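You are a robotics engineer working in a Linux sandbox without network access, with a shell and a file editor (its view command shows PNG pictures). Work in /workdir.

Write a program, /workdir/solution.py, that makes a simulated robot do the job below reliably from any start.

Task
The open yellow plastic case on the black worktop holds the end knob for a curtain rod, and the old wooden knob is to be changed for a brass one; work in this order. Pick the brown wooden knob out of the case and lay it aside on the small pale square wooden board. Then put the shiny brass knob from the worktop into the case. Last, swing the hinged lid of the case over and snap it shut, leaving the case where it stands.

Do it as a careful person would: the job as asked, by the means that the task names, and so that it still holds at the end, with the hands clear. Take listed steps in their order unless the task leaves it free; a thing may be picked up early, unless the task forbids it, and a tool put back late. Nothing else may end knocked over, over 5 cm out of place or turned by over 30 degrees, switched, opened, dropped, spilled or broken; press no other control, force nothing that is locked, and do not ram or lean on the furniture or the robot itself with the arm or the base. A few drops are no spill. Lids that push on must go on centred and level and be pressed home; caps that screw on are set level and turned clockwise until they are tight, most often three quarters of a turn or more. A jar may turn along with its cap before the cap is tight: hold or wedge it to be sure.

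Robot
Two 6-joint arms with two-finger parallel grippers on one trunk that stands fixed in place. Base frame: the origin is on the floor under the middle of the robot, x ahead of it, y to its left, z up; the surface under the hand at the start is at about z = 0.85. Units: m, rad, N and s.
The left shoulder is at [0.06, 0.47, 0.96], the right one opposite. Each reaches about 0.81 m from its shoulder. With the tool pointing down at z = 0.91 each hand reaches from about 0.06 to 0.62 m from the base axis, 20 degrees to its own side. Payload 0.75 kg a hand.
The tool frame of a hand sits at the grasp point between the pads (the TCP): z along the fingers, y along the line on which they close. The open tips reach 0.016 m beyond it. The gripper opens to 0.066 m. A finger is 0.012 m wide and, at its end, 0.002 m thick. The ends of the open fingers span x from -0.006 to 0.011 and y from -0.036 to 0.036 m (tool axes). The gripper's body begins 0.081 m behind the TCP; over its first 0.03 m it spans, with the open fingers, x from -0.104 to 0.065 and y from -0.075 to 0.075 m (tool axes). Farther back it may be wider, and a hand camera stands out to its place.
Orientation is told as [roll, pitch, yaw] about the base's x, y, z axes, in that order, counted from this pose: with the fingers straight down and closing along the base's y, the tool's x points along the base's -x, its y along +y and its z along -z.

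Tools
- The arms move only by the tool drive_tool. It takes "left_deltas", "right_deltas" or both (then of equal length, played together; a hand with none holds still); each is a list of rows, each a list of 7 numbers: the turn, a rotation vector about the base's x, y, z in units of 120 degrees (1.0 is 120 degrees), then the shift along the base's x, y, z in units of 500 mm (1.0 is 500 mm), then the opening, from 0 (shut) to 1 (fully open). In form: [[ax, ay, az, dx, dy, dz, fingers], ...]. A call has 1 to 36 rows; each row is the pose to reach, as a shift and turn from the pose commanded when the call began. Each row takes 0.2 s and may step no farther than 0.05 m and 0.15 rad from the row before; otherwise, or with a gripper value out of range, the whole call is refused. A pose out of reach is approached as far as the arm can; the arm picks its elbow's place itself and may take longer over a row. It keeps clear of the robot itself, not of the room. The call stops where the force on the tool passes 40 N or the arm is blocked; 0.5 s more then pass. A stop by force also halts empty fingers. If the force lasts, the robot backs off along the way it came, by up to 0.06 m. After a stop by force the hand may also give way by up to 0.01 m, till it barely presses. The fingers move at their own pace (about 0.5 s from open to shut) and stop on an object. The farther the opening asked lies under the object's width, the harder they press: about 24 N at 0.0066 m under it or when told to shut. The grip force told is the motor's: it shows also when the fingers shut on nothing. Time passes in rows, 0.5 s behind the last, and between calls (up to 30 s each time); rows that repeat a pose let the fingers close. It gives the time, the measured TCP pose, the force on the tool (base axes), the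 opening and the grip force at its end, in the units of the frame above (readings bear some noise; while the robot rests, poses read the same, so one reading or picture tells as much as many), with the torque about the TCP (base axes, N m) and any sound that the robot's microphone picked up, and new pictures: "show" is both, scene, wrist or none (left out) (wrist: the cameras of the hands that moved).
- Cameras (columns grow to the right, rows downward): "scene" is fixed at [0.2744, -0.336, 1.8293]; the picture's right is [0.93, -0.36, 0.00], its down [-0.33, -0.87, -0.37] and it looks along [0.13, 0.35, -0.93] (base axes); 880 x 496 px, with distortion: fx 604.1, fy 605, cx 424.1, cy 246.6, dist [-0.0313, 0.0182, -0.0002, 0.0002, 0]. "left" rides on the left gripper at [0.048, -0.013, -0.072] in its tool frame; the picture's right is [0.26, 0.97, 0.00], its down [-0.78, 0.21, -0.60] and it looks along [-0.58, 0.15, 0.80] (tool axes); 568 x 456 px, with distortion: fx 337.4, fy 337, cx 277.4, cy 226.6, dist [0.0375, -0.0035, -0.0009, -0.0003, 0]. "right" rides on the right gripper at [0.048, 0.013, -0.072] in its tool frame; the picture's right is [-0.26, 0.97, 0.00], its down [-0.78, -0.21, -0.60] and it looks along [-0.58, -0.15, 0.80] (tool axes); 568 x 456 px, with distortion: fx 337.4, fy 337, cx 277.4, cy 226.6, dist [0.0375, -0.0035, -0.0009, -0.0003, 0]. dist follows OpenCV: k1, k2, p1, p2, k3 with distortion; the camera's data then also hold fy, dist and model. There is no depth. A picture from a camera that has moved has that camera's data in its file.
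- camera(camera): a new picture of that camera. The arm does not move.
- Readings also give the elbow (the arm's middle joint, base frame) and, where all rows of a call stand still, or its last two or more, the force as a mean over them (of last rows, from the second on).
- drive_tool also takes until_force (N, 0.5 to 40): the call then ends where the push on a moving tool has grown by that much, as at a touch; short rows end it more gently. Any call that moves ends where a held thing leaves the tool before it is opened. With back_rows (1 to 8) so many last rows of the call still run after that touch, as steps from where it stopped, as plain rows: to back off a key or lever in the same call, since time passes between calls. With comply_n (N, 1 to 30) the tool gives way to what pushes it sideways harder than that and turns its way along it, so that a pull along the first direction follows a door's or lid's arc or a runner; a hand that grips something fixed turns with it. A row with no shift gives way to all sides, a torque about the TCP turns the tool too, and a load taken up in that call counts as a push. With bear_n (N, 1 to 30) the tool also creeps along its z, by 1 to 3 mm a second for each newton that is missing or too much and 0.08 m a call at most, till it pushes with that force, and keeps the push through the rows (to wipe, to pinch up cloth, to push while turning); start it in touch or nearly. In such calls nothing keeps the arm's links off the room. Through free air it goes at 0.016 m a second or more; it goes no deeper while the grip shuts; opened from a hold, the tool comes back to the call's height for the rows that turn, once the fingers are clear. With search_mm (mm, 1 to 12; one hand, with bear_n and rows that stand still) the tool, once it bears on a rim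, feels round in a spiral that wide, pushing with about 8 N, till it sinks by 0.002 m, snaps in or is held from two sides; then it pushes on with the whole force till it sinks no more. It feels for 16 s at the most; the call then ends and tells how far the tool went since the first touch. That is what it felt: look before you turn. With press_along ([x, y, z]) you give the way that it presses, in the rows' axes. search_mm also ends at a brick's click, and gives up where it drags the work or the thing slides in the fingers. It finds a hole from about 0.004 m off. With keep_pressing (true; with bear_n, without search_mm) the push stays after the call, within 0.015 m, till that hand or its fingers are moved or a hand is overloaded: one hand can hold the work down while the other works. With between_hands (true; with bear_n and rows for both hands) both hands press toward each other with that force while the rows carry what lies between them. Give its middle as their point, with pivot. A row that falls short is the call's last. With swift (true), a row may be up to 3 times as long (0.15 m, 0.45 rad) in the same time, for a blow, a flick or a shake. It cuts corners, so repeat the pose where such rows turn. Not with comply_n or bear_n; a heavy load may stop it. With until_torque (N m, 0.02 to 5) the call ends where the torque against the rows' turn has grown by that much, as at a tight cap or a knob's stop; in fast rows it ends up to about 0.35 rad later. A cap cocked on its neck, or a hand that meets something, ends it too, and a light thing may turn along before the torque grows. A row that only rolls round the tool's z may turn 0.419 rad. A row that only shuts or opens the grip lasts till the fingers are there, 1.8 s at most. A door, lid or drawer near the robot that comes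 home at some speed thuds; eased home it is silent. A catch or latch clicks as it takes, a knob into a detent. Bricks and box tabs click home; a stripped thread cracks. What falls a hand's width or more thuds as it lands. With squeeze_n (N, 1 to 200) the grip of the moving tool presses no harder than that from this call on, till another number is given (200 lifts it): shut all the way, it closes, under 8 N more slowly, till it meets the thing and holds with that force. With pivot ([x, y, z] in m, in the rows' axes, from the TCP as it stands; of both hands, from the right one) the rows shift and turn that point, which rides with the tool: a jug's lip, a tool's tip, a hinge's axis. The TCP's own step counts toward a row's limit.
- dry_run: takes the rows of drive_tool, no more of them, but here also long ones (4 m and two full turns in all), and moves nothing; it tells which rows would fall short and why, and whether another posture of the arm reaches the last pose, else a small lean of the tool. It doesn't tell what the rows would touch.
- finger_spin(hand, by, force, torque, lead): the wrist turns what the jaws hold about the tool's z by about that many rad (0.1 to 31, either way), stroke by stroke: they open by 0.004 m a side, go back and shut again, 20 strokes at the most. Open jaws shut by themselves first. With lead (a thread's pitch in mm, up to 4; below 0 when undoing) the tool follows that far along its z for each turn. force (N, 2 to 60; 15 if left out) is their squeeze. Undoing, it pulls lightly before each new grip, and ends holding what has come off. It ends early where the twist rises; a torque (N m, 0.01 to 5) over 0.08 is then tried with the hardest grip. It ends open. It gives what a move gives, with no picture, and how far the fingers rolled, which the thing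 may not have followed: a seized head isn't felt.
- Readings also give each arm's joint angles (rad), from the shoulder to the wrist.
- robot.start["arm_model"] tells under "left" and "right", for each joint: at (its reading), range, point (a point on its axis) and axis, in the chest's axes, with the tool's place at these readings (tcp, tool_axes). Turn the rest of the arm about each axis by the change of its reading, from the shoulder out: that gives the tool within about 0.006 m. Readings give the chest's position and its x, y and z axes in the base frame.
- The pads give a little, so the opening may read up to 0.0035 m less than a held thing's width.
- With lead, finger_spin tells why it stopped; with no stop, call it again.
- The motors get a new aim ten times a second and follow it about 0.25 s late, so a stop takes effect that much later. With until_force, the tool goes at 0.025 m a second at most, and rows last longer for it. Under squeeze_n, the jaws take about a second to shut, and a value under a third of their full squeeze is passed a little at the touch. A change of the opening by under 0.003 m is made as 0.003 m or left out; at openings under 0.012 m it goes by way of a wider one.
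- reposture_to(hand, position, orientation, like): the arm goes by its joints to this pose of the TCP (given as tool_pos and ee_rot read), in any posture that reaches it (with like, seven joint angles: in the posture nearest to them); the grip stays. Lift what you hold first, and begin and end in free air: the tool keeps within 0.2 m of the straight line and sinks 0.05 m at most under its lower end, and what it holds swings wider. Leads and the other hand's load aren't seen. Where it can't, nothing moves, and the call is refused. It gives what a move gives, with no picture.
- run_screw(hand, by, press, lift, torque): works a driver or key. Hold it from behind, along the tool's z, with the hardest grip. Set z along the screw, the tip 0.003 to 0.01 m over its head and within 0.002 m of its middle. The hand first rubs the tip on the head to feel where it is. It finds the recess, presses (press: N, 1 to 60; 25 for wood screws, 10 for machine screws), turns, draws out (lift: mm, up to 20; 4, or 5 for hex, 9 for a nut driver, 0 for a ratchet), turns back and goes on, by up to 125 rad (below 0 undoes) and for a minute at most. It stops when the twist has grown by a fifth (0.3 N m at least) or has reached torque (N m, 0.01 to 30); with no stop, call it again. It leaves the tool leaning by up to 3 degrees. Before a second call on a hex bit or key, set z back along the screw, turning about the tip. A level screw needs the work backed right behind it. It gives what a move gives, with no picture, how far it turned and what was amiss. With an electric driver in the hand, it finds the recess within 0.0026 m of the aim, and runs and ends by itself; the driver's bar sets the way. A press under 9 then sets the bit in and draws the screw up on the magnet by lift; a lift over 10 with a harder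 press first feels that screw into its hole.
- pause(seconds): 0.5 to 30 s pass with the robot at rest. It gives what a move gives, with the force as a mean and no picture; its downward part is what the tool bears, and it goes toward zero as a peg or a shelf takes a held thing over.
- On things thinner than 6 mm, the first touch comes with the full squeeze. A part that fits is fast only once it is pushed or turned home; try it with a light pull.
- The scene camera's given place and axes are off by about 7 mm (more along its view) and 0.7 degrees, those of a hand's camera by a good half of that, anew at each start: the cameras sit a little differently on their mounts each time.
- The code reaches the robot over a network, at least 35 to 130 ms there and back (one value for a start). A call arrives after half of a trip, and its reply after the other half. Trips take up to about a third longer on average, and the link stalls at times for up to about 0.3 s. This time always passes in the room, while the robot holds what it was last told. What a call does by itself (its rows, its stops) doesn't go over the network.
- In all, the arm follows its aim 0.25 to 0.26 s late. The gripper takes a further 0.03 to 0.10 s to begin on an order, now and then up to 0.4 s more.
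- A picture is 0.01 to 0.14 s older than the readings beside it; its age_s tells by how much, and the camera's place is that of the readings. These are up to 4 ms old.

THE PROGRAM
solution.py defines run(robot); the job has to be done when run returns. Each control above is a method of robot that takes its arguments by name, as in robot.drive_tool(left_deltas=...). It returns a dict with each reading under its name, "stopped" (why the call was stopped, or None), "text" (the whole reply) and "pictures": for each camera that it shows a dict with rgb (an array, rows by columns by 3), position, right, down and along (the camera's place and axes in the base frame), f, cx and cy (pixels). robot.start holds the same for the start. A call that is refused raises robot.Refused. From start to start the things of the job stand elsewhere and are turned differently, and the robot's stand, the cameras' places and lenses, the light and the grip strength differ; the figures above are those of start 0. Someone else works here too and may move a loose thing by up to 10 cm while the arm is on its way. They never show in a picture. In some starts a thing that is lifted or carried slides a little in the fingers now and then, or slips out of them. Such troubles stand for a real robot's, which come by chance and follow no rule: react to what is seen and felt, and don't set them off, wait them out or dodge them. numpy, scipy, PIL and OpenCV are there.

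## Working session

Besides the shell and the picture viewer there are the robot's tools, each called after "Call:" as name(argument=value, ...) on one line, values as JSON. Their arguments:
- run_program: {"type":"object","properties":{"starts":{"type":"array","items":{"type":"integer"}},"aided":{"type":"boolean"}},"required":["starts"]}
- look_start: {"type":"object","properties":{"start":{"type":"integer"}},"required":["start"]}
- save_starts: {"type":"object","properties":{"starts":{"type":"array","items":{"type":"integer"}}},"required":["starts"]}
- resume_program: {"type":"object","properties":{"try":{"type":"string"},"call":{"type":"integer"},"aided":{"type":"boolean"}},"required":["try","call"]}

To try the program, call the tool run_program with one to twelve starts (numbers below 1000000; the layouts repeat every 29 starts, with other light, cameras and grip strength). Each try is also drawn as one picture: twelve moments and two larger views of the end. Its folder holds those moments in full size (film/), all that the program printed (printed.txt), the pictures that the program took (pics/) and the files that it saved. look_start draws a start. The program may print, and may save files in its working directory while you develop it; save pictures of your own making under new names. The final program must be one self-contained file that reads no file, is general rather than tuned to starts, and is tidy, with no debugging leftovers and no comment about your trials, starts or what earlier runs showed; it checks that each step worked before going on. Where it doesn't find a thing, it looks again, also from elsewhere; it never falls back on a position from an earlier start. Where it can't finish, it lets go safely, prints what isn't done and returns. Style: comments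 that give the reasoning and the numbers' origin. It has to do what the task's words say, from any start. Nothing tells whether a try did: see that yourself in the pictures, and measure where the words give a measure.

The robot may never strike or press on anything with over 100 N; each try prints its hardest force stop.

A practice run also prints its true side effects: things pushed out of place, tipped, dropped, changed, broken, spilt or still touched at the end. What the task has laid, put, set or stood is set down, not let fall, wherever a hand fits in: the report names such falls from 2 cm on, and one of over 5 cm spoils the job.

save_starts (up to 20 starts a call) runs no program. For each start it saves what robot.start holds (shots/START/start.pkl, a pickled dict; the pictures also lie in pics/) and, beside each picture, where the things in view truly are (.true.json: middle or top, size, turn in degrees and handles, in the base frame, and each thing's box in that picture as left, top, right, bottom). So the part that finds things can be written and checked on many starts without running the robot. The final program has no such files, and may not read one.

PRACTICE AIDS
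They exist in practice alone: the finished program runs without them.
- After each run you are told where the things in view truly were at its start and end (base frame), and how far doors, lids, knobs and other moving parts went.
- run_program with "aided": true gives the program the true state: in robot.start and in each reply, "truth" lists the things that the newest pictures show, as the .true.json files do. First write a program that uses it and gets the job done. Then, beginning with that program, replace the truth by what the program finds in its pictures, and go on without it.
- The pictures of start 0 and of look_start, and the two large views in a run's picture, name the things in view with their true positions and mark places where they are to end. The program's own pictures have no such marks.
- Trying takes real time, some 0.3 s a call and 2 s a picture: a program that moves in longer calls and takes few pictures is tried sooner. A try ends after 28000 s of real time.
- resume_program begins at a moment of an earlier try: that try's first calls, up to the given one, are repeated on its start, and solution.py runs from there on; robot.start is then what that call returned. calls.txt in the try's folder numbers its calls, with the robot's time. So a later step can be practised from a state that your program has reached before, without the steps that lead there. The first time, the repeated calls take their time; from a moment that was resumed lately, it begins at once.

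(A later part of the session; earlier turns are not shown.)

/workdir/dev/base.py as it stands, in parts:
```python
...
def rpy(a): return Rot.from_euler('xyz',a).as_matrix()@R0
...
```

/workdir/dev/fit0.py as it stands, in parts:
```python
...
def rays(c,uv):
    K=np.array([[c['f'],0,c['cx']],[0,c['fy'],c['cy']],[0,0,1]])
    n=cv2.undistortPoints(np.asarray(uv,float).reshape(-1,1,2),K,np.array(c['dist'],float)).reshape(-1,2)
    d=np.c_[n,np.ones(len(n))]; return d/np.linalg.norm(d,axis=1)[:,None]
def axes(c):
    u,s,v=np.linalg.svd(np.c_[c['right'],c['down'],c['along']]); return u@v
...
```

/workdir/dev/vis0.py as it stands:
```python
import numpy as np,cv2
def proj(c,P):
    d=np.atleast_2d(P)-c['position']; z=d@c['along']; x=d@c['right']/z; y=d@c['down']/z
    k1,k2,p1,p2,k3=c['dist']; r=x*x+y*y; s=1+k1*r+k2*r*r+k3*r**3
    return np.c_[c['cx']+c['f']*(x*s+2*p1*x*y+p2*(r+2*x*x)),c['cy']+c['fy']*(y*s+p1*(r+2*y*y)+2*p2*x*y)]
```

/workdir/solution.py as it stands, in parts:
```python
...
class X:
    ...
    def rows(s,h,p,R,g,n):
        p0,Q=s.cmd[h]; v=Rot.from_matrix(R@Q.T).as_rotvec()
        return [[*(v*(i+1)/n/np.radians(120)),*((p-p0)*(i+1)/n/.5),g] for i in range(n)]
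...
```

Call:
run_program(starts=[1,4,33], aided=true)

```text
start 1: the program ran to its end; ended at 56 s after 39 calls; force stops 0; side effects: none; picture: runs/004_start1/film.png
truly, at the start (base frame, m): cabinet knob middle [0.5, 0.0, 0.868], turned -90.0 degrees; ash test square middle [0.436, -0.235, 0.856], turned 93.0 degrees; cabinet knob middle [0.442, 0.235, 0.864], turned -36.0 degrees; lunch box middle [0.5, 0.0, 0.871], turned 0.0 degrees; lunch box lid middle [0.5, 0.112, 0.96], turned to 105.0 degrees (shut 0.0, open 105.0); timber moisture meter switch middle [0.546, 0.245, 0.885], turned to -0.0 degrees (shut 0.0, open 50.0); timber moisture meter middle [0.576, 0.245, 0.863], turned 0.0 degrees; rail with started screws first screw middle [0.505, -0.38, 0.905], slid to 0.0 (shut 0.0, open 0.022); driver pack release button middle [0.529, 0.348, 0.887], slid to -0.0 (shut 0.0, open 0.004)
truly, at the end (base frame, m): cabinet knob middle [0.5, 0.0, 0.868], turned -90.0 degrees; ash test square middle [0.436, -0.235, 0.856], turned 93.0 degrees; cabinet knob middle [0.442, 0.235, 0.864], turned -36.0 degrees; lunch box middle [0.5, 0.0, 0.871], turned 0.0 degrees; lunch box lid middle [0.5, 0.112, 0.96], turned to 105.0 degrees (shut 0.0, open 105.0); rail with started screws first screw middle [0.505, -0.38, 0.905], slid to 0.0 (shut 0.0, open 0.022); rail with started screws second screw middle [0.505, -0.44, 0.905], slid to 0.0 (shut 0.0, open 0.022); rail with started screws third screw middle [0.505, -0.5, 0.905], slid to 0.0 (shut 0.0, open 0.022); rail with started screws middle [0.505, -0.44, 0.87], turned -90.0 degrees; driver pack release button middle [0.529, 0.348, 0.887], slid to -0.0 (shut 0.0, open 0.004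); cordless tool battery pack middle [0.539, 0.404, 0.887], turned -90.0 degrees; timber moisture meter switch middle [0.546, 0.245, 0.885], turned to -0.0 degrees (shut 0.0, open 50.0); laser distance meter measure button middle [0.555, 0.54, 0.881], slid to -0.0 (shut 0.0, open 0.005); dusty laminate panel middle [0.35, -0.72, 0.859], turned -90.0 degrees; laser distance meter middle [0.57, 0.54, 0.863], turned 0.0 degrees; timber moisture meter middle [0.576, 0.245, 0.863], turned 0.0 degrees
truly, parts that move: lunch box lid turns from 0 (shut) to 105 (open) degrees: 105 at the start, 105 to 105 on the way, 105 at the end; timber moisture meter switch turns from 0 (shut) to 50 (open) degrees: -0 at the start, -0 to -0 on the way, -0 at the end; rail with started screws first screw slides from 0 (shut) to 22 (open) mm: 0 at the start, 0 to 0 on the way, 0 at the end; driver pack release button slides from 0 (shut) to 4 (open) mm: -0 at the start, -0 to -0 on the way, -0 at the end; rail with started screws second screw slides from 0 (shut) to 22 (open) mm: 0 at the start, 0 to 0 on the way, 0 at the end; rail with started screws third screw slides from 0 (shut) to 22 (open) mm: 0 at the start, 0 to 0 on the way, 0 at the end; laser distance meter measure button slides from 0 (shut) to 5 (open) mm: -0 at the start, -0 to -0 on the way, -0 at the end; cordless screwdriver trigger slides from 0 (shut) to 7 (open) mm: -0 at the start, -0 to -0 on the way, -0 at the end
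8] 
 0.005 [   7.8   22.8   15.5   -3.3  -13.7   10.8] [   8.8   24.8   19.3   -3.3  -17.3    3.8] 
 0.010 [   3.8   25.8   20.5   -2.3  -17.7    6.8] [  11.8   25.8   20.3   -7.3  -16.3    9.8] 
-0.010 [   3.8   15.8    8.5  -10.3  -17.7    4.8] [   5.8   14.8    8.3  -10.3  -27.3    6.8] 
-0.010 [   5.8    5.8    0.5  -13.3  -23.7    7.8] [   7.8    4.8    0.3  -15.3  -27.3   10.8] 
-0.010 [   4.8   -4.2   -0.5  -11.3  -19.7    9.8] [   7.8   -5.2    2.3  -13.3  -26.3    5.8] 
-0.010 [  -0.2   -5.2    3.5   -5.3  -24.7    4.8] [   8.8  -10.2    1.3  -16.3  -26.3    9.8] 
-0.010 [   3.8   -6.2   -1.5   -8.3  -22.7    6.8] [   5.8   -6.2    5.3  -12.3  -27.3   10.8] 
-0.020 [   2.8   -7.2    1.5   -9.3  -23.7    0.8] [   6.8   -9.2    4.3  -12.3  -28.3    5.8] 
-0.020 [   5.8   -8.2    0.5  -12.3  -22.7    5.8] [   3.8   -9.2    0.3  -13.3  -25.3    8.8] 
 0.000 [   5.8   -8.2    1.5  -12.3  -22.7    5.8] [   3.8   -9.2    3.3  -12.3  -25.3    8.8] 
 0.040 [   7.8   23.8   15.5   -1.3  -13.7    8.8] [  12.8   28.8   26.3  -10.3  -20.3   13.8] 
 0.070 [   6.3   36.0   14.0   -8.9  -15.4    9.3] [   8.3   41.2   26.1   -6.9  -21.2    6.2] 
-0.070 [   6.3    2.0    2.0  -17.9  -21.4    9.3] [   1.3    4.2   12.1  -13.9  -29.2    7.2] 
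 0.070 [   8.3   34.0   14.0   -6.9  -10.4   11.3] [  10.3   34.2   12.1   -8.9   -8.2   14.2] 
 0.005 [   6.3   35.0   14.0   -1.9  -14.4    9.3] [   8.3   35.2   17.1   -6.9  -16.2    7.2] 
 0.005 [   6.3   33.0   10.0   -3.9   -9.4    7.3] [   7.3   39.2   19.1   -7.9  -17.2    9.2] 
 0.010 [   7.3   36.0   18.0   -7.9  -16.4   12.3] [  12.3   38.2   22.1  -12.9  -14.2   12.2] 
-0.010 [   2.3   26.0    6.0   -8.9  -26.4    2.3] [   6.3   26.2   12.1  -17.9  -26.2    7.2] 
-0.010 [   4.3   16.0   -2.0  -15.9  -15.4    7.3] [   1.3   16.2    5.1  -11.9  -19.2    0.2] 
-0.010 [   3.3    6.0    9.0   -9.9  -22.4    6.3] [   5.3    6.2   11.1  -14.9  -31.2   10.2] 
-0.010 [   2.3    3.0   10.0   -5.9  -28.4    0.3] [   4.3   -3.8    1.1  -14.9  -23.2    5.2] 
-0.010 [   6.3    2.0    7.0  -15.9  -24.4    5.3] [   2.3   -2.8    1.1   -8.9  -23.2    4.2] 
-0.020 [   1.3    3.0    6.0   -9.9  -23.4    3.3] [   5.3   -3.8    1.1  -14.9  -25.2    8.2] 
-0.020 [   1.3   -1.0    2.0   -8.9  -22.4    2.3] [   4.3   -0.8    7.1  -13.9  -31.2   11.2] 
 0.000 [   2.3    1.0    3.0   -8.9  -22.4    2.3] [   4.3   -0.8    9.1  -13.9  -31.2   11.2] 
 0.040 [   4.3   37.0   21.0   -3.9  -16.4   11.3] [   7.3   39.2   17.1   -3.9  -19.2   11.2]

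start 4: the program ran to its end; ended at 59 s after 39 calls; force stops 0; side effects: none; picture: runs/004_start4/film.png
truly, at the start (base frame, m): cabinet knob middle [0.5, 0.0, 0.868], turned -90.0 degrees; ash test square middle [0.478, -0.196, 0.856], turned -58.0 degrees; cabinet knob middle [0.281, 0.161, 0.864], turned 106.0 degrees; lunch box middle [0.5, 0.0, 0.871], turned 0.0 degrees; lunch box lid middle [0.5, 0.112, 0.96], turned to 105.0 degrees (shut 0.0, open 105.0); timber moisture meter switch middle [0.546, 0.245, 0.885], turned to -0.0 degrees (shut 0.0, open 50.0); rail with started screws first screw middle [0.505, -0.38, 0.905], slid to 0.0 (shut 0.0, open 0.022); driver pack release button middle [0.529, 0.348, 0.887], slid to -0.0 (shut 0.0, open 0.004); timber moisture meter middle [0.576, 0.245, 0.863], turned 0.0 degrees
truly, at the end (base frame, m): cabinet knob middle [0.5, 0.0, 0.868], turned -90.0 degrees; ash test square middle [0.478, -0.196, 0.856], turned -58.0 degrees; cabinet knob middle [0.281, 0.161, 0.864], turned 106.0 degrees; lunch box middle [0.5, 0.0, 0.871], turned 0.0 degrees; lunch box lid middle [0.5, 0.112, 0.96], turned to 105.0 degrees (shut 0.0, open 105.0); rail with started screws first screw middle [0.505, -0.38, 0.905], slid to 0.0 (shut 0.0, open 0.022); rail with started screws second screw middle [0.505, -0.44, 0.905], slid to 0.0 (shut 0.0, open 0.022); rail with started screws third screw middle [0.505, -0.5, 0.905], slid to 0.0 (shut 0.0, open 0.022); rail with started screws middle [0.505, -0.44, 0.87], turned -90.0 degrees; driver pack release button middle [0.529, 0.348, 0.887], slid to -0.0 (shut 0.0, open 0.004); cordless tool battery pack middle [0.539, 0.404, 0.887], turned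 -90.0 degrees; timber moisture meter switch middle [0.546, 0.245, 0.885], turned to -0.0 degrees (shut 0.0, open 50.0); laser distance meter measure button middle [0.555, 0.54, 0.881], slid to -0.0 (shut 0.0, open 0.005); dusty laminate panel middle [0.35, -0.72, 0.859], turned -90.0 degrees; laser distance meter middle [0.57, 0.54, 0.863], turned 0.0 degrees; plywood backing board middle [0.6, -0.46, 0.859], turned -90.0 degrees
truly, parts that move: lunch box lid turns from 0 (shut) to 105 (open) degrees: 105 at the start, 105 to 105 on the way, 105 at the end; timber moisture meter switch turns from 0 (shut) to 50 (open) degrees: -0 at the start, -0 to -0 on the way, -0 at the end; rail with started screws first screw slides from 0 (shut) to 22 (open) mm: 0 at the start, 0 to 0 on the way, 0 at the end; driver pack release button slides from 0 (shut) to 4 (open) mm: -0 at the start, -0 to -0 on the way, -0 at the end; rail with started screws second screw slides from 0 (shut) to 22 (open) mm: 0 at the start, 0 to 0 on the way, 0 at the end; rail with started screws third screw slides from 0 (shut) to 22 (open) mm: 0 at the start, 0 to 0 on the way, 0 at the end; laser distance meter measure button slides from 0 (shut) to 5 (open) mm: -0 at the start, -0 to -0 on the way, -0 at the end; cordless screwdriver trigger slides from 0 (shut) to 7 (open) mm: -0 at the start, -0 to -0 on the way, -0 at the end
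6] 
 0.005 [   7.5   24.7   12.6   -7.0  -13.9    4.5] [   7.6   22.2   18.7   -5.0  -17.4    8.6] 
 0.010 [   4.5   22.7    9.6   -0.0  -12.9    2.5] [   6.6   25.2   21.7   -4.0  -21.4    6.6] 
-0.010 [   1.5   12.7    1.6   -8.0  -22.9   -0.5] [   5.6   15.2   11.7  -12.0  -24.4    4.6] 
-0.010 [   3.5    2.7    2.6   -6.0  -22.9    3.5] [   3.6    5.2    1.7   -8.0  -22.4    7.6] 
-0.010 [   2.5   -5.3    2.6  -11.0  -26.9    4.5] [   4.6   -4.8    1.7  -11.0  -28.4    9.6] 
-0.010 [   1.5   -5.3    4.6   -5.0  -24.9    4.5] [   6.6   -7.8    0.7  -14.0  -23.4    4.6] 
-0.010 [   3.5   -6.3    0.6  -13.0  -20.9    4.5] [   7.6   -6.8    0.7  -12.0  -24.4    6.6] 
-0.020 [   2.5   -9.3   -2.4  -11.0  -16.9    2.5] [   8.6   -5.8    1.7  -16.0  -25.4   11.6] 
-0.020 [   2.5   -6.3    1.6  -12.0  -18.9    5.5] [   7.6   -6.8   -0.3  -15.0  -22.4    8.6] 
 0.000 [   2.5   -4.3    1.6  -12.0  -17.9    5.5] [   7.6   -2.8    4.7  -15.0  -22.4   10.6] 
 0.040 [  10.5   24.7   12.6   -6.0  -12.9   13.5] [   8.6   24.2   16.7   -5.0  -15.4   15.6] 
 0.070 [   8.0   35.9    5.2   -4.6  -14.7    7.0] [   6.1   38.2   21.7   -3.6  -21.9    9.0] 
-0.070 [   2.0   -5.1   -4.8  -12.6  -19.7    7.0] [   4.1   -1.8    1.7  -17.6  -21.9   11.0] 
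 0.070 [   8.0   33.9    7.2   -6.6  -12.7    7.0] [   8.1   38.2   19.7  -10.6  -20.9    9.0] 
 0.005 [   6.0   34.9   10.2   -8.6  -19.7    7.0] [   6.1   34.2   15.7   -8.6  -15.9   11.0] 
 0.005 [   6.0   39.9   13.2   -1.6  -14.7    7.0] [   9.1   36.2   13.7  -12.6  -15.9   10.0] 
 0.010 [   9.0   39.9   16.2   -9.6  -16.7    6.0] [   7.1   32.2    9.7   -5.6  -17.9    5.0] 
-0.010 [   2.0   29.9    8.2  -10.6  -21.7    3.0] [   4.1   22.2    3.7  -15.6  -22.9    3.0] 
-0.010 [   1.0   19.9    2.2   -6.6  -15.7    0.0] [   4.1   12.2    8.7  -15.6  -26.9    9.0] 
-0.010 [   1.0    9.9   -4.8  -13.6  -15.7    4.0] [   3.1    2.2    9.7  -11.6  -28.9    4.0] 
-0.010 [   2.0    1.9    3.2  -10.6  -20.7    5.0] [   4.1    4.2   11.7  -12.6  -33.9    8.0] 
-0.010 [   0.0    1.9    7.2   -8.6  -19.7    5.0] [   4.1    3.2    8.7  -17.6  -29.9    4.0] 
-0.020 [   1.0   -0.1    2.2  -11.6  -22.7    6.0] [   1.1   -0.8    4.7  -13.6  -22.9    3.0] 
-0.020 [  -1.0   -1.1   -1.8   -5.6  -15.7    0.0] [   2.1    3.2    8.7  -17.6  -25.9    5.0] 
 0.000 [   1.0   -1.1    0.2   -5.6  -15.7    0.0] [   6.1    3.2   10.7  -17.6  -25.9    7.0] 
 0.040 [   7.0   36.9   14.2   -6.6  -10.7    9.0] [   9.1   38.2   17.7   -8.6  -13.9   12.0]

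start 33: the program ran to its end; ended at 59 s after 39 calls; force stops 0; side effects: none; picture: runs/004_start33/film.png
truly, at the start (base frame, m): cabinet knob middle [0.5, 0.0, 0.868], turned -90.0 degrees; ash test square middle [0.478, -0.196, 0.856], turned -58.0 degrees; cabinet knob middle [0.281, 0.161, 0.864], turned 106.0 degrees; lunch box middle [0.5, 0.0, 0.871], turned 0.0 degrees; lunch box lid middle [0.5, 0.112, 0.96], turned to 105.0 degrees (shut 0.0, open 105.0); timber moisture meter switch middle [0.546, 0.245, 0.885], turned to -0.0 degrees (shut 0.0, open 50.0); rail with started screws first screw middle [0.505, -0.38, 0.905], slid to 0.0 (shut 0.0, open 0.022); timber moisture meter middle [0.576, 0.245, 0.863], turned 0.0 degrees; driver pack release button middle [0.529, 0.348, 0.887], slid to -0.0 (shut 0.0, open 0.004)
truly, at the end (base frame, m): cabinet knob middle [0.5, 0.0, 0.868], turned -90.0 degrees; ash test square middle [0.478, -0.196, 0.856], turned -58.0 degrees; cabinet knob middle [0.281, 0.161, 0.864], turned 106.0 degrees; lunch box middle [0.5, 0.0, 0.871], turned 0.0 degrees; lunch box lid middle [0.5, 0.112, 0.96], turned to 105.0 degrees (shut 0.0, open 105.0); rail with started screws first screw middle [0.505, -0.38, 0.905], slid to 0.0 (shut 0.0, open 0.022); rail with started screws second screw middle [0.505, -0.44, 0.905], slid to 0.0 (shut 0.0, open 0.022); rail with started screws third screw middle [0.505, -0.5, 0.905], slid to 0.0 (shut 0.0, open 0.022); rail with started screws middle [0.505, -0.44, 0.87], turned -90.0 degrees; driver pack release button middle [0.529, 0.348, 0.887], slid to -0.0 (shut 0.0, open 0.004); cordless tool battery pack middle [0.539, 0.404, 0.887], turned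 -90.0 degrees; timber moisture meter switch middle [0.546, 0.245, 0.885], turned to -0.0 degrees (shut 0.0, open 50.0); laser distance meter measure button middle [0.555, 0.54, 0.881], slid to -0.0 (shut 0.0, open 0.005); dusty laminate panel middle [0.35, -0.72, 0.859], turned -90.0 degrees; laser distance meter middle [0.57, 0.54, 0.863], turned 0.0 degrees; timber moisture meter middle [0.576, 0.245, 0.863], turned 0.0 degrees
truly, parts that move: lunch box lid turns from 0 (shut) to 105 (open) degrees: 105 at the start, 105 to 105 on the way, 105 at the end; timber moisture meter switch turns from 0 (shut) to 50 (open) degrees: -0 at the start, -0 to -0 on the way, -0 at the end; rail with started screws first screw slides from 0 (shut) to 22 (open) mm: 0 at the start, 0 to 0 on the way, 0 at the end; driver pack release button slides from 0 (shut) to 4 (open) mm: -0 at the start, -0 to -0 on the way, -0 at the end; rail with started screws second screw slides from 0 (shut) to 22 (open) mm: 0 at the start, 0 to 0 on the way, 0 at the end; rail with started screws third screw slides from 0 (shut) to 22 (open) mm: 0 at the start, 0 to 0 on the way, 0 at the end; laser distance meter measure button slides from 0 (shut) to 5 (open) mm: -0 at the start, -0 to -0 on the way, -0 at the end; cordless screwdriver trigger slides from 0 (shut) to 7 (open) mm: -0 at the start, -0 to -0 on the way, -0 at the end
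8] 
 0.005 [  14.0   24.7   20.6  -10.2  -19.7   12.1] [  12.8   25.1   18.0  -17.1  -17.9   15.8] 
 0.010 [  12.0   25.7   22.6   -9.2  -23.7   14.1] [   8.8   23.1   17.0   -7.1  -16.9    9.8] 
-0.010 [   2.0   12.7    8.6  -10.2  -26.7    7.1] [   8.8   13.1    7.0  -17.1  -27.9    8.8] 
-0.010 [   3.0    2.7    7.6  -10.2  -25.7    4.1] [   9.8    3.1    3.0  -18.1  -25.9   12.8] 
-0.010 [   5.0   -7.3    4.6  -13.2  -23.7    6.1] [   7.8   -3.9    3.0  -11.1  -25.9    7.8] 
-0.010 [   5.0   -7.3    4.6  -14.2  -23.7   10.1] [   8.8   -4.9    4.0  -14.1  -24.9   11.8] 
-0.010 [   6.0   -3.3   10.6  -12.2  -24.7    7.1] [   8.8   -3.9    6.0  -17.1  -27.9   13.8] 
-0.020 [   7.0   -2.3   13.6  -14.2  -26.7   10.1] [  11.8   -1.9    7.0  -21.1  -26.9   11.8] 
-0.020 [   4.0   -8.3    1.6  -13.2  -20.7    6.1] [   7.8   -0.9    9.0  -13.1  -27.9   12.8] 
 0.000 [   6.0   -8.3    3.6  -13.2  -20.7    6.1] [   7.8    1.1   11.0  -13.1  -25.9   12.8] 
 0.040 [   9.0   30.7   19.6   -5.2  -15.7    7.1] [  12.8   22.1   18.0  -12.1  -19.9   20.8] 
 0.070 [  13.4   43.0   19.3  -10.8  -15.5   18.5] [  13.3   43.4   21.9  -15.7  -15.9   16.2] 
-0.070 [   4.4    9.0   17.3  -13.8  -28.5    5.5] [   6.3    4.4    5.9  -19.7  -15.9   11.2] 
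 0.070 [  10.4   32.0    3.3   -8.8   -5.5   11.5] [  11.3   37.4   14.9  -11.7  -12.9   14.2] 
 0.005 [   8.4   37.0    8.3   -6.8  -16.5    7.5] [  13.3   32.4    5.9  -15.7  -10.9   14.2] 
 0.005 [   7.4   39.0   13.3   -5.8  -16.5   12.5] [   9.3   37.4   10.9  -10.7  -16.9   10.2] 
 0.010 [   7.4   38.0   15.3   -2.8  -18.5    5.5] [  10.3   35.4   11.9  -11.7  -16.9   12.2] 
-0.010 [   4.4   28.0   12.3  -12.8  -24.5    5.5] [   6.3   23.4   -0.1  -15.7  -19.9   10.2] 
-0.010 [   3.4   18.0    9.3  -10.8  -19.5    6.5] [   8.3   13.4   -1.1  -20.7  -22.9   14.2] 
-0.010 [   3.4    8.0    2.3  -16.8  -22.5    8.5] [   5.3    5.4    6.9  -18.7  -22.9    8.2] 
-0.010 [   2.4    0.0   -0.7  -10.8  -20.5    5.5] [   9.3    0.4    6.9  -14.7  -25.9   14.2] 
-0.010 [   4.4   -3.0    3.3  -19.8  -21.5   11.5] [   7.3   -4.6   -1.1  -20.7  -12.9   16.2] 
-0.020 [   3.4    0.0    8.3  -18.8  -22.5    6.5] [   5.3   -1.6    1.9  -16.7  -18.9   11.2] 
-0.020 [   4.4   -5.0    2.3  -13.8  -21.5    9.5] [   2.3   -0.6    3.9  -17.7  -22.9    7.2] 
 0.000 [   4.4   -5.0    3.3  -13.8  -21.5    9.5] [   4.3   -0.6    5.9  -17.7  -22.9    7.2] 
 0.040 [   6.4   34.0   17.3   -8.8  -12.5    7.5] [   7.3   39.4   28.9  -10.7  -24.9   14.2]
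```

```bash
cd /workdir; python3 - <<'E'
import pickle,cv2,numpy as np
ims=[]
for s in (1,33):
    log=pickle.load(open(f'runs/004_start{s}/log.pkl','rb'))
    for tag,o,c in log:
        if tag[0]=='F': ims.append(o['pictures']['right']['rgb'][...,::-1]); print(tag,o['right_width'])
cv2.imwrite('/tmp/z.jpg',np.vstack([np.hstack(ims[:3]),np.hstack(ims[3:])]))
E
```

```text
F1 0.0659
F0.7 0.0459
F0.4 0.0259
F1 0.0659
F0.7 0.0461
F0.4 0.0259
```

View /tmp/z.jpg

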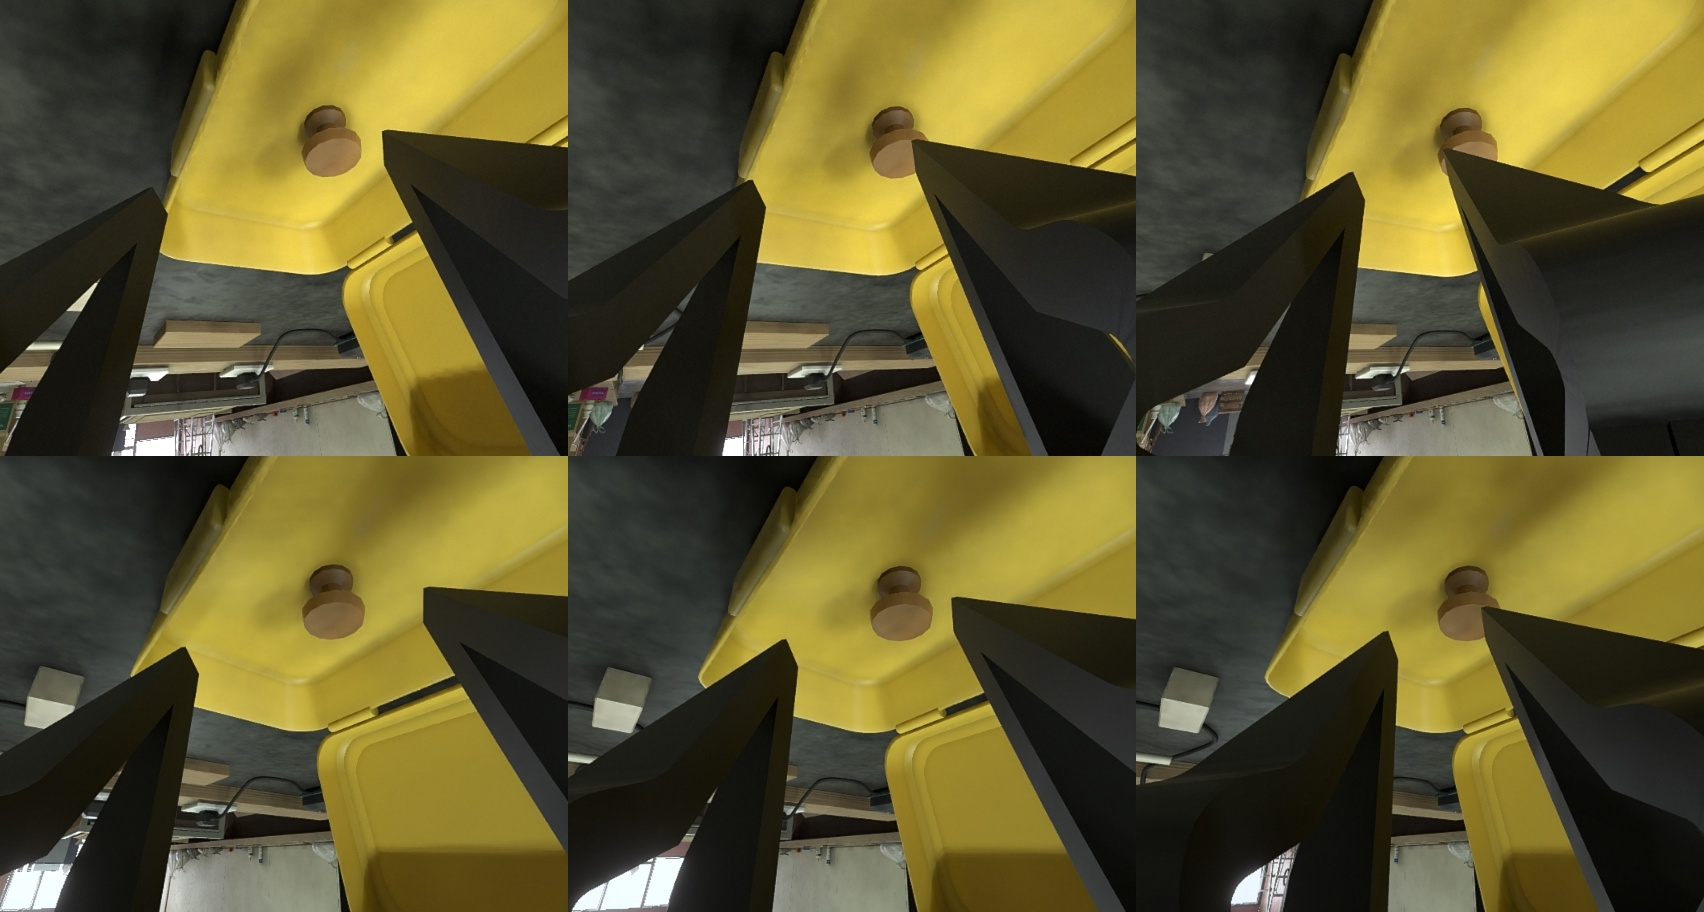

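```bash
cd /workdir; cat > dev/fing.py <<'E'
import sys; sys.path+=['/workdir','/workdir/dev']
import pickle,numpy as np,cv2
from fit0 import *; from base import rpy
MOUNT={}
def nominal(o,h):
    c=dict(o['pictures'][h]); R=rpy(o[h+'_ee_rot']); p=np.array(o[h+'_tool_pos'])
    return R.T@(c['position']-p),R.T@axes(c)
S=[pickle.load(open(f'shots/{s}/start.pkl','rb')) for s in range(40)]
for h in('left','right'):
    N=[nominal(o,h) for o in S]; P=np.array([n[0] for n in N]); Rm=Rot.from_matrix([n[1] for n in N])
    print(h,P.mean(0),P.std(0),Rm.mean().as_matrix().T.round(4).tolist(),np.degrees((Rm*Rm.mean().inv()).magnitude()).max())
    MOUNT[h]=(P.mean(0),Rm.mean().as_matrix())
def cam(h,c,x):
    R=Rot.from_rotvec(x[3:]).as_matrix()@MOUNT[h][1]
    return dict(c,position=MOUNT[h][0]+x[:3],right=R[:,0],down=R[:,1],along=R[:,2])
def segs(V,w):
    o=[]
    for s in(1,-1):
        Q=(V+[0,w/2,0])*[1,s,1]
        o+=[(Q[0],Q[1],s),(Q[1],Q[2],s),(Q[2],Q[3],s)]
    return o
def samples(c,V,w):
    P=[];N=[];I=[]
    for k,(a,b,s) in enumerate(segs(V,w)):
        t=np.linspace(.15,.85,8) if k%3==1 else np.linspace(0.02,.98,20); Q=a+t[:,None]*(b-a)
        p=proj(c,Q); d=proj(c,Q+(b-a)*1e-3)-p; d/=np.linalg.norm(d,axis=1)[:,None]
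        P.append(p); N.append(np.c_[-d[:,1],d[:,0]]*s); I+=[k]*len(t)
    return np.vstack(P),np.vstack(N),np.array(I)
def samp(L,q): return cv2.remap(L,q[...,0].astype(np.float32),q[...,1].astype(np.float32),cv2.INTER_LINEAR,borderMode=cv2.BORDER_REPLICATE)
def lum(c): return np.log(cv2.GaussianBlur(c['rgb'].astype(np.float32).mean(2),(0,0),1.)+8)
def search(h,views,V):
    x=np.zeros(6)
    for span,step,reach in((.014,.001,2.5),(.0012,.0003,1.5)):
        g=np.arange(-span,span+1e-9,step); G=np.stack(np.meshgrid(g,g,g),-1).reshape(-1,3); sc=0
        for c,w in views:
            p,n,_=samples(cam(h,c,x),V,w); Jm=np.stack([(samples(cam(h,c,x+np.eye(6)[i]*1e-3),V,w)[0]-samples(cam(h,c,x-np.eye(6)[i]*1e-3),V,w)[0])/2e-3 for i in range(3)])
            q=p+np.einsum('gi,ipk->gpk',G,Jm); L=lum(c)
            sc=sc+np.clip(samp(L,q+reach*n)-samp(L,q-reach*n),-.1,.3).mean(1)
        x[:3]+=G[sc.argmax()]
    return x,sc.max()/len(views)
if __name__=='__main__':
    D=[(s,h,[(S[s]['pictures'][h],.0659)]) for s in range(40) for h in('left','right')]
    for s in(1,4,33):
        for tag,o,_ in pickle.load(open(f'runs/004_start{s}/log.pkl','rb')):
            if tag[0]=='F': D[2*s+1][2].append((o['pictures']['right'],o['right_width']))
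    V=np.array([[.018,.011,-.02],[.0055,0,.016],[-.0035,0,.016],[-.012,0,-.03]])
    # first shape from hand-picked points of start 0
    pk=[('left',-1,[(60,138.5),(171,130),(171,160),(100,300)]),('left',1,[(480,229),(388,183),(375,210),(395,335)]),('right',1,[(500,124),(397,121),(397,155),(478,305)]),('right',-1,[(80,227),(165,181),(179,207),(155,335)])]
    def f0(z):
        V=z[:12].reshape(4,3); o=[]
        for h,s,pts in pk:
            c=cam(h,S[0]['pictures'][h],np.r_[z[12:15] if h=='left' else z[15:18],0,0,0]); p=proj(c,(V+[0,.033,0])*[1,s,1]); pts=np.array(pts,float)
            o+=list((p[1:3]-pts[1:3]).ravel())
            for i,j in((0,1),(3,2)):
                d=p[i]-p[j]; d/=np.linalg.norm(d); e=pts[i]-p[j]; o.append(d[0]*e[1]-d[1]*e[0])
        return np.r_[o,z[12:]/.004,(V[:,2]-[-.02,.016,.016,-.03])/.0002,V[1:3,1]/.001]
    z=least_squares(f0,np.r_[V.ravel(),np.zeros(6)],x_scale=.01); V=z.x[:12].reshape(4,3); print(V,z.x[12:],abs(z.fun).max())
    for it in range(2):
        X=[];OB=[]
        for s,h,views in D:
            x,sc=search(h,views,V); X.append(x); ob=[]
            for c,w in views:
                p,n,I=samples(cam(h,c,x),V,w); t=np.arange(-4,4.01,.25); pr=samp(cv2.GaussianBlur(c['rgb'].astype(np.float32).mean(2),(0,0),.8),p[:,None]+t[None,:,None]*n[:,None]); g=pr[:,6:]-pr[:,:-6]
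                ok=(g.max(1)>6)&(p[:,0]>5)&(p[:,0]<562)&(p[:,1]<450); ob.append((c,w,rays(c,p+t[g.argmax(1)+3][:,None]*n)[ok],I[ok]))
            OB.append(ob)
        def rv(V,x,h,ob):
            o=[]
            for c,w,d,I in ob:
                k=cam(h,c,x); N=np.array([np.cross(a-k['position'],b-k['position']) for a,b,_ in segs(V,w)]); N/=np.linalg.norm(N,axis=1)[:,None]
                r=((d@np.c_[k['right'],k['down'],k['along']].T)*N[I]).sum(1)*337
                o.append(np.sign(r)*np.sqrt(np.log1p((r/.5)**2)))
            return np.r_[np.concatenate(o),x[:3]/.004,x[3:]/.007]
        X=np.array(X)
        for gn in range(25):   # Gauss-Newton with dense normal equations
            n=12+6*len(D); H=np.zeros((n,n)); b=np.zeros(n); cost=0
            for j,((s,h,_),ob) in enumerate(zip(D,OB)):
                z=np.r_[V.ravel(),X[j]]; F=lambda z:rv(z[:12].reshape(4,3),z[12:],h,ob); r=F(z); Jm=np.stack([(F(z+1e-7*e)-r)/1e-7 for e in np.eye(18)],1); ix=np.r_[:12,12+6*j:18+6*j]
                H[np.ix_(ix,ix)]+=Jm.T@Jm; b[ix]+=Jm.T@r; cost+=r@r
            for i,v,sg in((2,-.02,1e-5),(11,-.03,1e-5),(5,.016,.001),(8,.016,.001)): H[i,i]+=sg**-2; b[i]+=(V.ravel()[i]-v)/sg**2
            d=-np.linalg.solve(H,b)*.7; V=V+d[:12].reshape(4,3); X+=d[12:].reshape(-1,6)
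        print(V.round(5).tolist(),cost,'mean',X.mean(0),'sd',X.std(0),'max',abs(X).max(0))
    pickle.dump((V,X,MOUNT),open('dev/fing.pkl','wb'))
    ims=[]
    for j in np.argsort(-np.linalg.norm(X[:,:3],axis=1))[:6]:
        s,h,views=D[j]; c,w=views[0]; im=(255*(c['rgb'][...,::-1]/255.)**.6).astype(np.uint8).copy()
        for p in samples(cam(h,c,X[j]),V,w)[0]: cv2.circle(im,tuple(p.round().astype(int)),1,(0,255,0),-1)
        print(s,h,X[j]); ims.append(im)
    cv2.imwrite('/tmp/z.jpg',np.vstack([np.hstack(ims[:3]),np.hstack(ims[3:])]))
E
time python3 dev/fing.py
```

```text
left [ 0.0484 -0.0128 -0.0719] [0.0004 0.0003 0.0003] [[0.256, 0.9667, -0.0], [-0.7758, 0.2054, -0.5966], [-0.5767, 0.1527, 0.8025]] 0.1544555184067449
right [ 0.0483  0.0128 -0.0724] [0.0004 0.0005 0.0002] [[-0.2562, 0.9666, -0.0001], [-0.7758, -0.2057, -0.5965], [-0.5767, -0.1527, 0.8026]] 0.2438704404084574
[[ 0.0159  0.0183 -0.02  ]
 [ 0.0089 -0.0001  0.016 ]
 [-0.0006 -0.0004  0.016 ]
 [-0.0191  0.0042 -0.03  ]] [ 0.0017 -0.0006 -0.004  -0.0017 -0.0019  0.0017] 3.034670866581962
[[0.01656, 0.01671, -0.02], [0.0094, 0.00025, 0.01647], [-0.00069, -5e-05, 0.01575], [-0.01711, 0.00445, -0.03]] 1691.381012332276 mean [ 0.0003  0.0002  0.     -0.      0.      0.0002] sd [0.0034 0.0027 0.0041 0.0041 0.0044 0.005 ] max [0.0085 0.0069 0.0079 0.0123 0.0115 0.0131]
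[[0.01662, 0.01666, -0.02], [0.00947, 0.00025, 0.01638], [-0.00064, -4e-05, 0.01568], [-0.01697, 0.00444, -0.03]] 1808.376173049795 mean [0.0003 0.0002 0.     0.0002 0.     0.0006] sd [0.0034 0.0027 0.0041 0.0042 0.0046 0.0052] max [0.0087 0.007  0.0081 0.0143 0.011  0.0171]
8 left [-0.0077  0.0063  0.0057 -0.0009  0.0062  0.0027]
23 right [ 0.0087  0.0015 -0.0066  0.0032 -0.0091  0.0097]
21 right [ 0.0077  0.     -0.0064 -0.0021  0.0046  0.0057]
25 left [ 0.0066 -0.0021 -0.007   0.0034  0.     -0.0021]
6 right [-0.008  -0.0003  0.0048 -0.0059 -0.0044  0.0066]
22 left [ 0.0039  0.0015 -0.0081 -0.0052 -0.0005 -0.0045]
real	0m22.850s
user	0m22.514s
sys	0m2.209s
```

View /tmp/z.jpg

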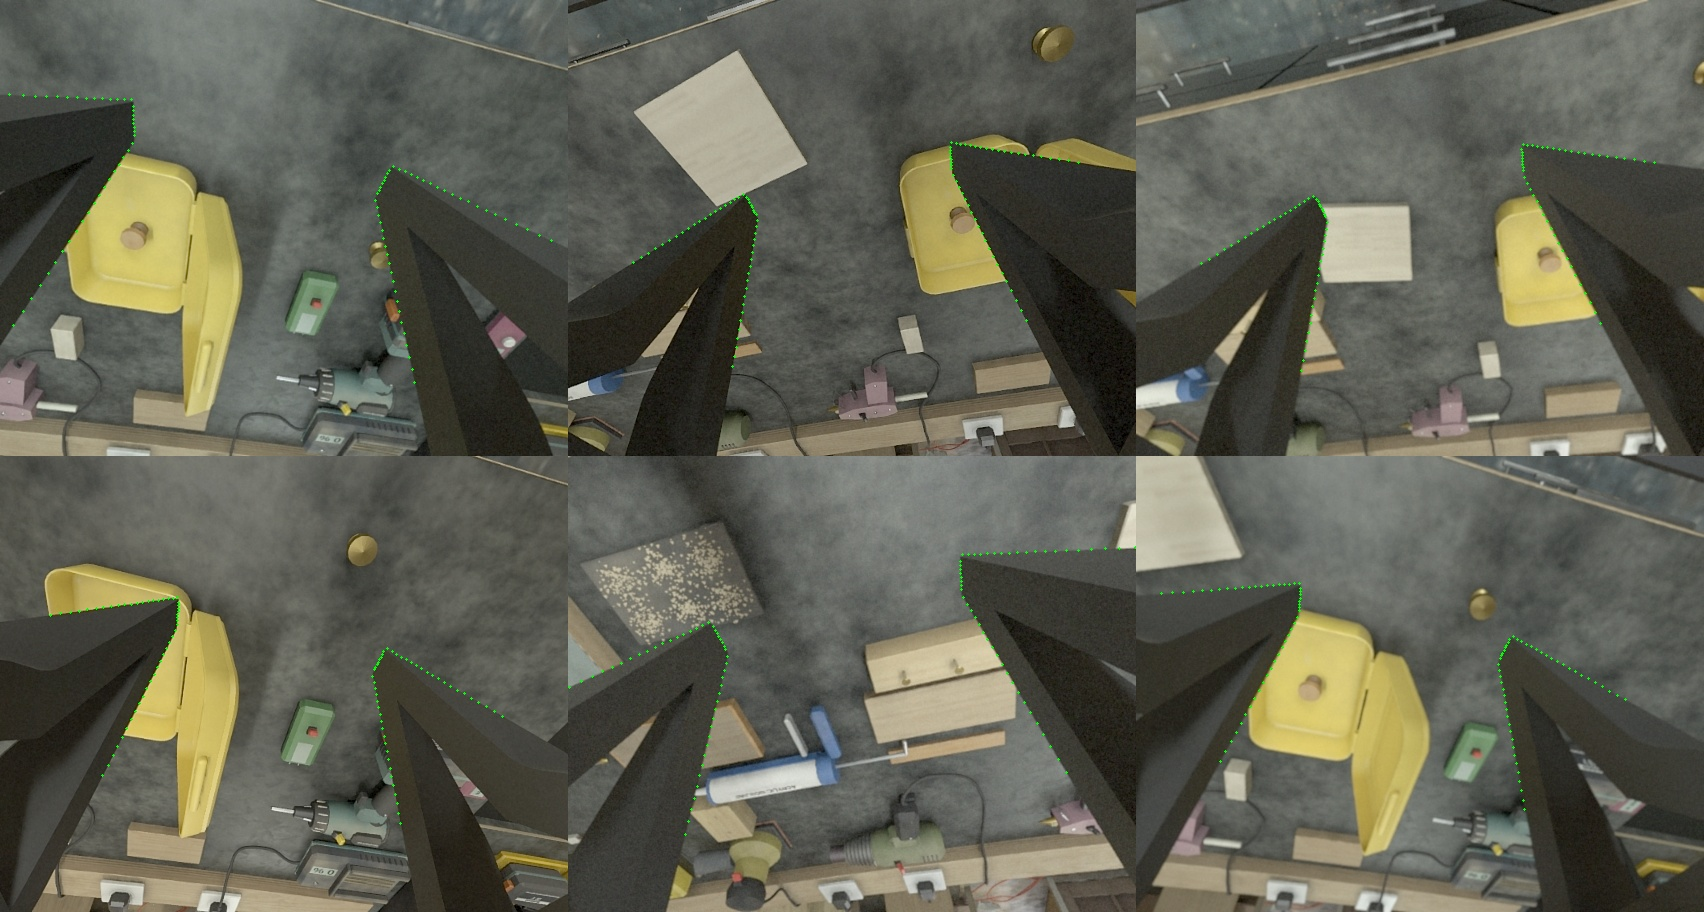

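```bash
cd /workdir; mkdir -p src; cat > src/10_head.py <<'E'
"""Change the knob in the yellow case and snap its lid shut.

The fixed camera tells roughly where things are. Each hand camera is first calibrated on the
outline of its own fingers; after that, fitting the known shapes of the case, the board and
the knobs to a picture tells where the hand truly is among them, which the joint readings
tell only to some millimetres and degrees. Grasps are chosen by reach and by the room that
the whole hand has beside the case and its lid.
"""
import cv2
import numpy as np
from scipy.optimize import least_squares
from scipy.spatial.transform import Rotation, Slerp

UP = np.array([0.0, 0.0, 1.0])
TABLE = 0.85            # height of the worktop, as given


class GiveUp(Exception):
    """A step cannot be finished; the text tells which."""


def unit(v):
    return v / np.linalg.norm(v, axis=-1, keepdims=True)


def turn(vector):
    return Rotation.from_rotvec(vector).as_matrix()


def turn_between(a, b):
    """The rotation vector, in base axes, that takes orientation a to b."""
    return Rotation.from_matrix(b @ a.T).as_rotvec()


def squared_up(matrix):
    """The nearest true rotation to axes that were rounded for printing."""
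    u, _, v = np.linalg.svd(matrix)
    return u @ v


FINGERS_DOWN = np.diag([-1.0, 1.0, -1.0])


def attitude(heading, tilt):
    """Tool axes with the fingers leaning by `tilt` toward `heading` and closing level."""
    return turn(UP * heading) @ turn([0.0, -tilt, 0.0]) @ FINGERS_DOWN


E
cat > src/20_arm.py <<'E'
# ------------------------------------------------------------------------------ the arms

JOINTS = [0, 1, 3, 4, 5, 6]         # the third entry of the readings is no joint on this arm
# How far each joint trails its command by friction (rad): half the step that a reversal
# of the command needs before the joint moves again.
FRICTION = np.array([0.0025, 0.017, 0.0065, 0.0035, 0.004, 0.001])
FULL_OPENING = 0.066
ROW_SHIFT, ROW_TURN, MOST_ROWS = 0.048, 0.145, 36       # just inside drive_tool's limits


class Arm:
    """One arm: its kinematics and moves to true poses, with friction and sag allowed for."""

    def __init__(self, robot, side):
        self.robot, self.side = robot, side
        model = robot.start["arm_model"][side]
        chest = np.array(robot.start["chest position"])
        self.zero = np.array(model["at"])[JOINTS]
        self.limits = np.array(model["range"])[JOINTS]
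        self.points = np.array(model["point"])[JOINTS] + chest
        self.axes = unit(np.array(model["axis"])[JOINTS])
        self.tcp = np.array(model["tcp"]) + chest
        self.tool = squared_up(np.array(model["tool_axes"]).T)
        self.shoulder, elbow, wrist = self.points[[1, 2, 4]]
        self.upper_arm = np.linalg.norm(elbow - self.shoulder)
        self.forearm = np.linalg.norm(wrist - elbow)
        self.hand_length = np.linalg.norm(self.tcp - wrist)
        self.reading = robot.start
        self.aim = self.read_pose()         # the pose last commanded
        self.sag = np.zeros(6)              # command minus reading, friction apart
        self.slack = np.zeros(6)            # -1..1: the way that each joint last moved
        self.shift = np.zeros(3)            # true pose minus reading, as last seen
        self.twist = np.eye(3)
        self.opening = FULL_OPENING

    def read(self, name):
        return np.array(self.reading[f"{self.side}_{name}"])

    def read_pose(self):
        axes = Rotation.from_euler("xyz", self.read("ee_rot")).as_matrix() @ FINGERS_DOWN
        return self.read("tool_pos"), axes

    def pose(self):
        """The best estimate of the true pose of the TCP."""
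        p, axes = self.read_pose()
        return p + self.shift, self.twist @ axes

    def joints(self):
        return self.read("joint angles")[JOINTS]

    def forward(self, q):
        """TCP, tool axes and Jacobian at the joint angles q."""
        spin, offset = np.eye(3), np.zeros(3)
        axes, points = [], []
        steps = turn(self.axes * (q - self.zero)[:, None])
        for axis, point, step in zip(self.axes, self.points, steps):
            axes.append(spin @ axis)
            points.append(spin @ point + offset)
            offset = offset + spin @ (point - step @ point)
            spin = spin @ step
        p, axes = spin @ self.tcp + offset, np.array(axes)
        return p, spin @ self.tool, np.r_[np.cross(axes, p - np.array(points)).T, axes.T]

    def inverse(self, p, axes, q):
        """Joint angles near q for a pose; damped, so that a straight joint does no harm."""
        for _ in range(20):
            at, facing, jacobian = self.forward(q)
            miss = np.r_[p - at, turn_between(facing, axes)]
            if np.abs(miss).max() < 2e-4:
                break
            step = np.linalg.solve(jacobian.T @ jacobian + 2e-4 * np.eye(6), jacobian.T @ miss)
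            q = q + np.clip(step, -0.3, 0.3)
        return q

    def trailing(self, q, slack):
        """Command minus pose (shift, turn) that friction asks for at q."""
        return self.forward(q)[2] @ (slack * FRICTION)

    def commands(self, waypoints, step):
        """Poses to command, row by row, so that the tool truly runs through the waypoints."""
        p, axes = self.read_pose()
        q, slack, poses = self.joints(), self.slack, []
        for goal, facing in waypoints:
            goal, facing = goal - self.shift, self.twist.T @ facing
            swing = turn_between(axes, facing)
            n = int(max(np.linalg.norm(goal - p) / step, np.linalg.norm(swing) / (3.5 * step))) + 1
            for part in np.arange(1, n + 1) / n:
                at, way = p + part * (goal - p), turn(part * swing) @ axes
                q, before = self.inverse(at, way, q), q
                # A joint that has to move by 4 mrad is taken across its whole dead band.
                slack = np.clip(slack + (q - before) / 0.002, -1, 1)
                lead = self.sag + self.trailing(q, slack)
                poses.append((at + lead[:3], turn(lead[3:]) @ way))
            p, axes = goal, facing
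        return poses, slack

    def play(self, poses, **options):
        """Send commanded poses as rows, in as many calls as they need."""
        rows, (p, axes) = [], self.aim
        for goal, facing in poses:
            swing = turn_between(axes, facing)
            n = int(max(np.linalg.norm(goal - p) / ROW_SHIFT, np.linalg.norm(swing) / ROW_TURN)) + 1
            rows += [(p + i / n * (goal - p), turn(i / n * swing) @ axes) for i in range(1, n + 1)]
            p, axes = goal, facing
        for first in range(0, len(rows), MOST_ROWS):
            batch, (p, axes) = rows[first:first + MOST_ROWS], self.aim
            deltas = [[*(turn_between(axes, facing) / np.radians(120)), *((goal - p) / 0.5),
                       self.opening / FULL_OPENING] for goal, facing in batch]
            self.reading = self.robot.drive_tool(**{f"{self.side}_deltas": deltas}, **options)
            self.aim = batch[-1]
            if self.reading["stopped"]:
                # The robot now holds the pose where it stopped, not the one commanded.
                self.aim = self.read_pose()
                self.sag, self.slack = np.zeros(6), np.zeros(6)
                return False
        return True

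    def move(self, *waypoints, step=0.03, free=True, **options):
        """Go through true poses at `step` metres a row; False if the call was stopped.

        After a `free` move, one that touches nothing, what is left of the error is sag.
        """
        poses, self.slack = self.commands(waypoints, step)
        if not self.play(poses + poses[-1:], **options):
            return False
        if free:
            p, axes = self.read_pose()
            lead = np.r_[self.aim[0] - p, turn_between(axes, self.aim[1])]
            self.sag = lead - self.trailing(self.joints(), self.slack)
        return True

    def set_fingers(self, opening, **options):
        """Open or shut in place; four rows (0.8 s) outlast the fingers' 0.5 s of travel."""
        self.opening = opening
        return self.play([self.aim] * 4, **options)


E
cat > dev/e3.py <<'E'
import pickle
def tr(o,n):
    return [t for t in o['truth'] if t['name']==n]
def run(robot):
    np.set_printoptions(suppress=True,linewidth=200,precision=4)
    L,R=Arm(robot,'left'),Arm(robot,'right'); log=[]
    c=np.array(tr(robot.start,'lunch box')[0]['centre']); piv=np.array(tr(robot.start,'lunch box lid')[0]['pivot'])
    def go(a,tag,p,ax,**k):
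        a.move((np.array(p),ax),**k); o=a.reading; log.append((tag,o,None)); q,Q=a.pose()
        lid=tr(o,'lunch box lid'); b=tr(o,'lunch box')
        print(tag,o['time'],'err',((q-p)*1e3).round(1),np.degrees(turn_between(ax,Q)).round(1),'F',o[a.side+'_force'],lid and lid[0]['now'],b and (b[0]['centre'],b[0]['yaw'],b[0]['tilt']),o['stopped'],[l for l in o['text'].split('\n') if 'sound' in l or 'hear' in l])
    try:
        go(R,'away',[.25,-.40,1.12],attitude(0,0))
        ax=attitude(np.radians(-50),np.radians(42)); L.opening=0
        def tip(ang,h,r=.108):
            a=np.radians(ang); return piv+[-.04,-r*np.cos(a)+h*np.sin(a),r*np.sin(a)+h*np.cos(a)]-ax@[.004,0,.016]
        go(L,'pre',tip(105,.07)+[0,0,.07],ax)
        go(L,'pre',tip(105,.055),ax,show='both')
        for ang in(100,92,84,76,68,60,50,40,30,20,10,5):
            go(L,f'a{ang}',tip(ang,.031),ax,step=.01,show='both' if ang in(60,20,5) else 'scene')
        p=tip(5,.031)
        for d in(.01,.02,.03,.04,.05,.06):
            go(L,f'p{d}',p-[0,0,d],ax,step=.005,free=False,show='scene')
            if 'click' in L.reading['text'] or L.reading['stopped']: print(L.reading['text']); break
        go(L,'up',p+[0,0,.05],ax,show='both')
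        L.opening=.066
        go(L,'up',[.3,.05,1.1],attitude(-.6,.2),show='both')
        go(L,'away',[.25,.40,1.12],attitude(0,0),show='scene')
        go(R,'look',[c[0]-.06,c[1]-.2,1.0],attitude(1.2,.4),show='wrist')
        go(R,'look',[c[0]-.06,c[1]-.17,.92],attitude(1.2,.7),show='wrist')
        go(R,'look',[c[0]-.14,c[1]-.1,1.02],attitude(.7,.2),show='wrist')
    finally: pickle.dump(log,open('log.pkl','wb'))
E
cat src/10_head.py src/20_arm.py dev/e3.py > solution.py
```

```text
(no output)
```

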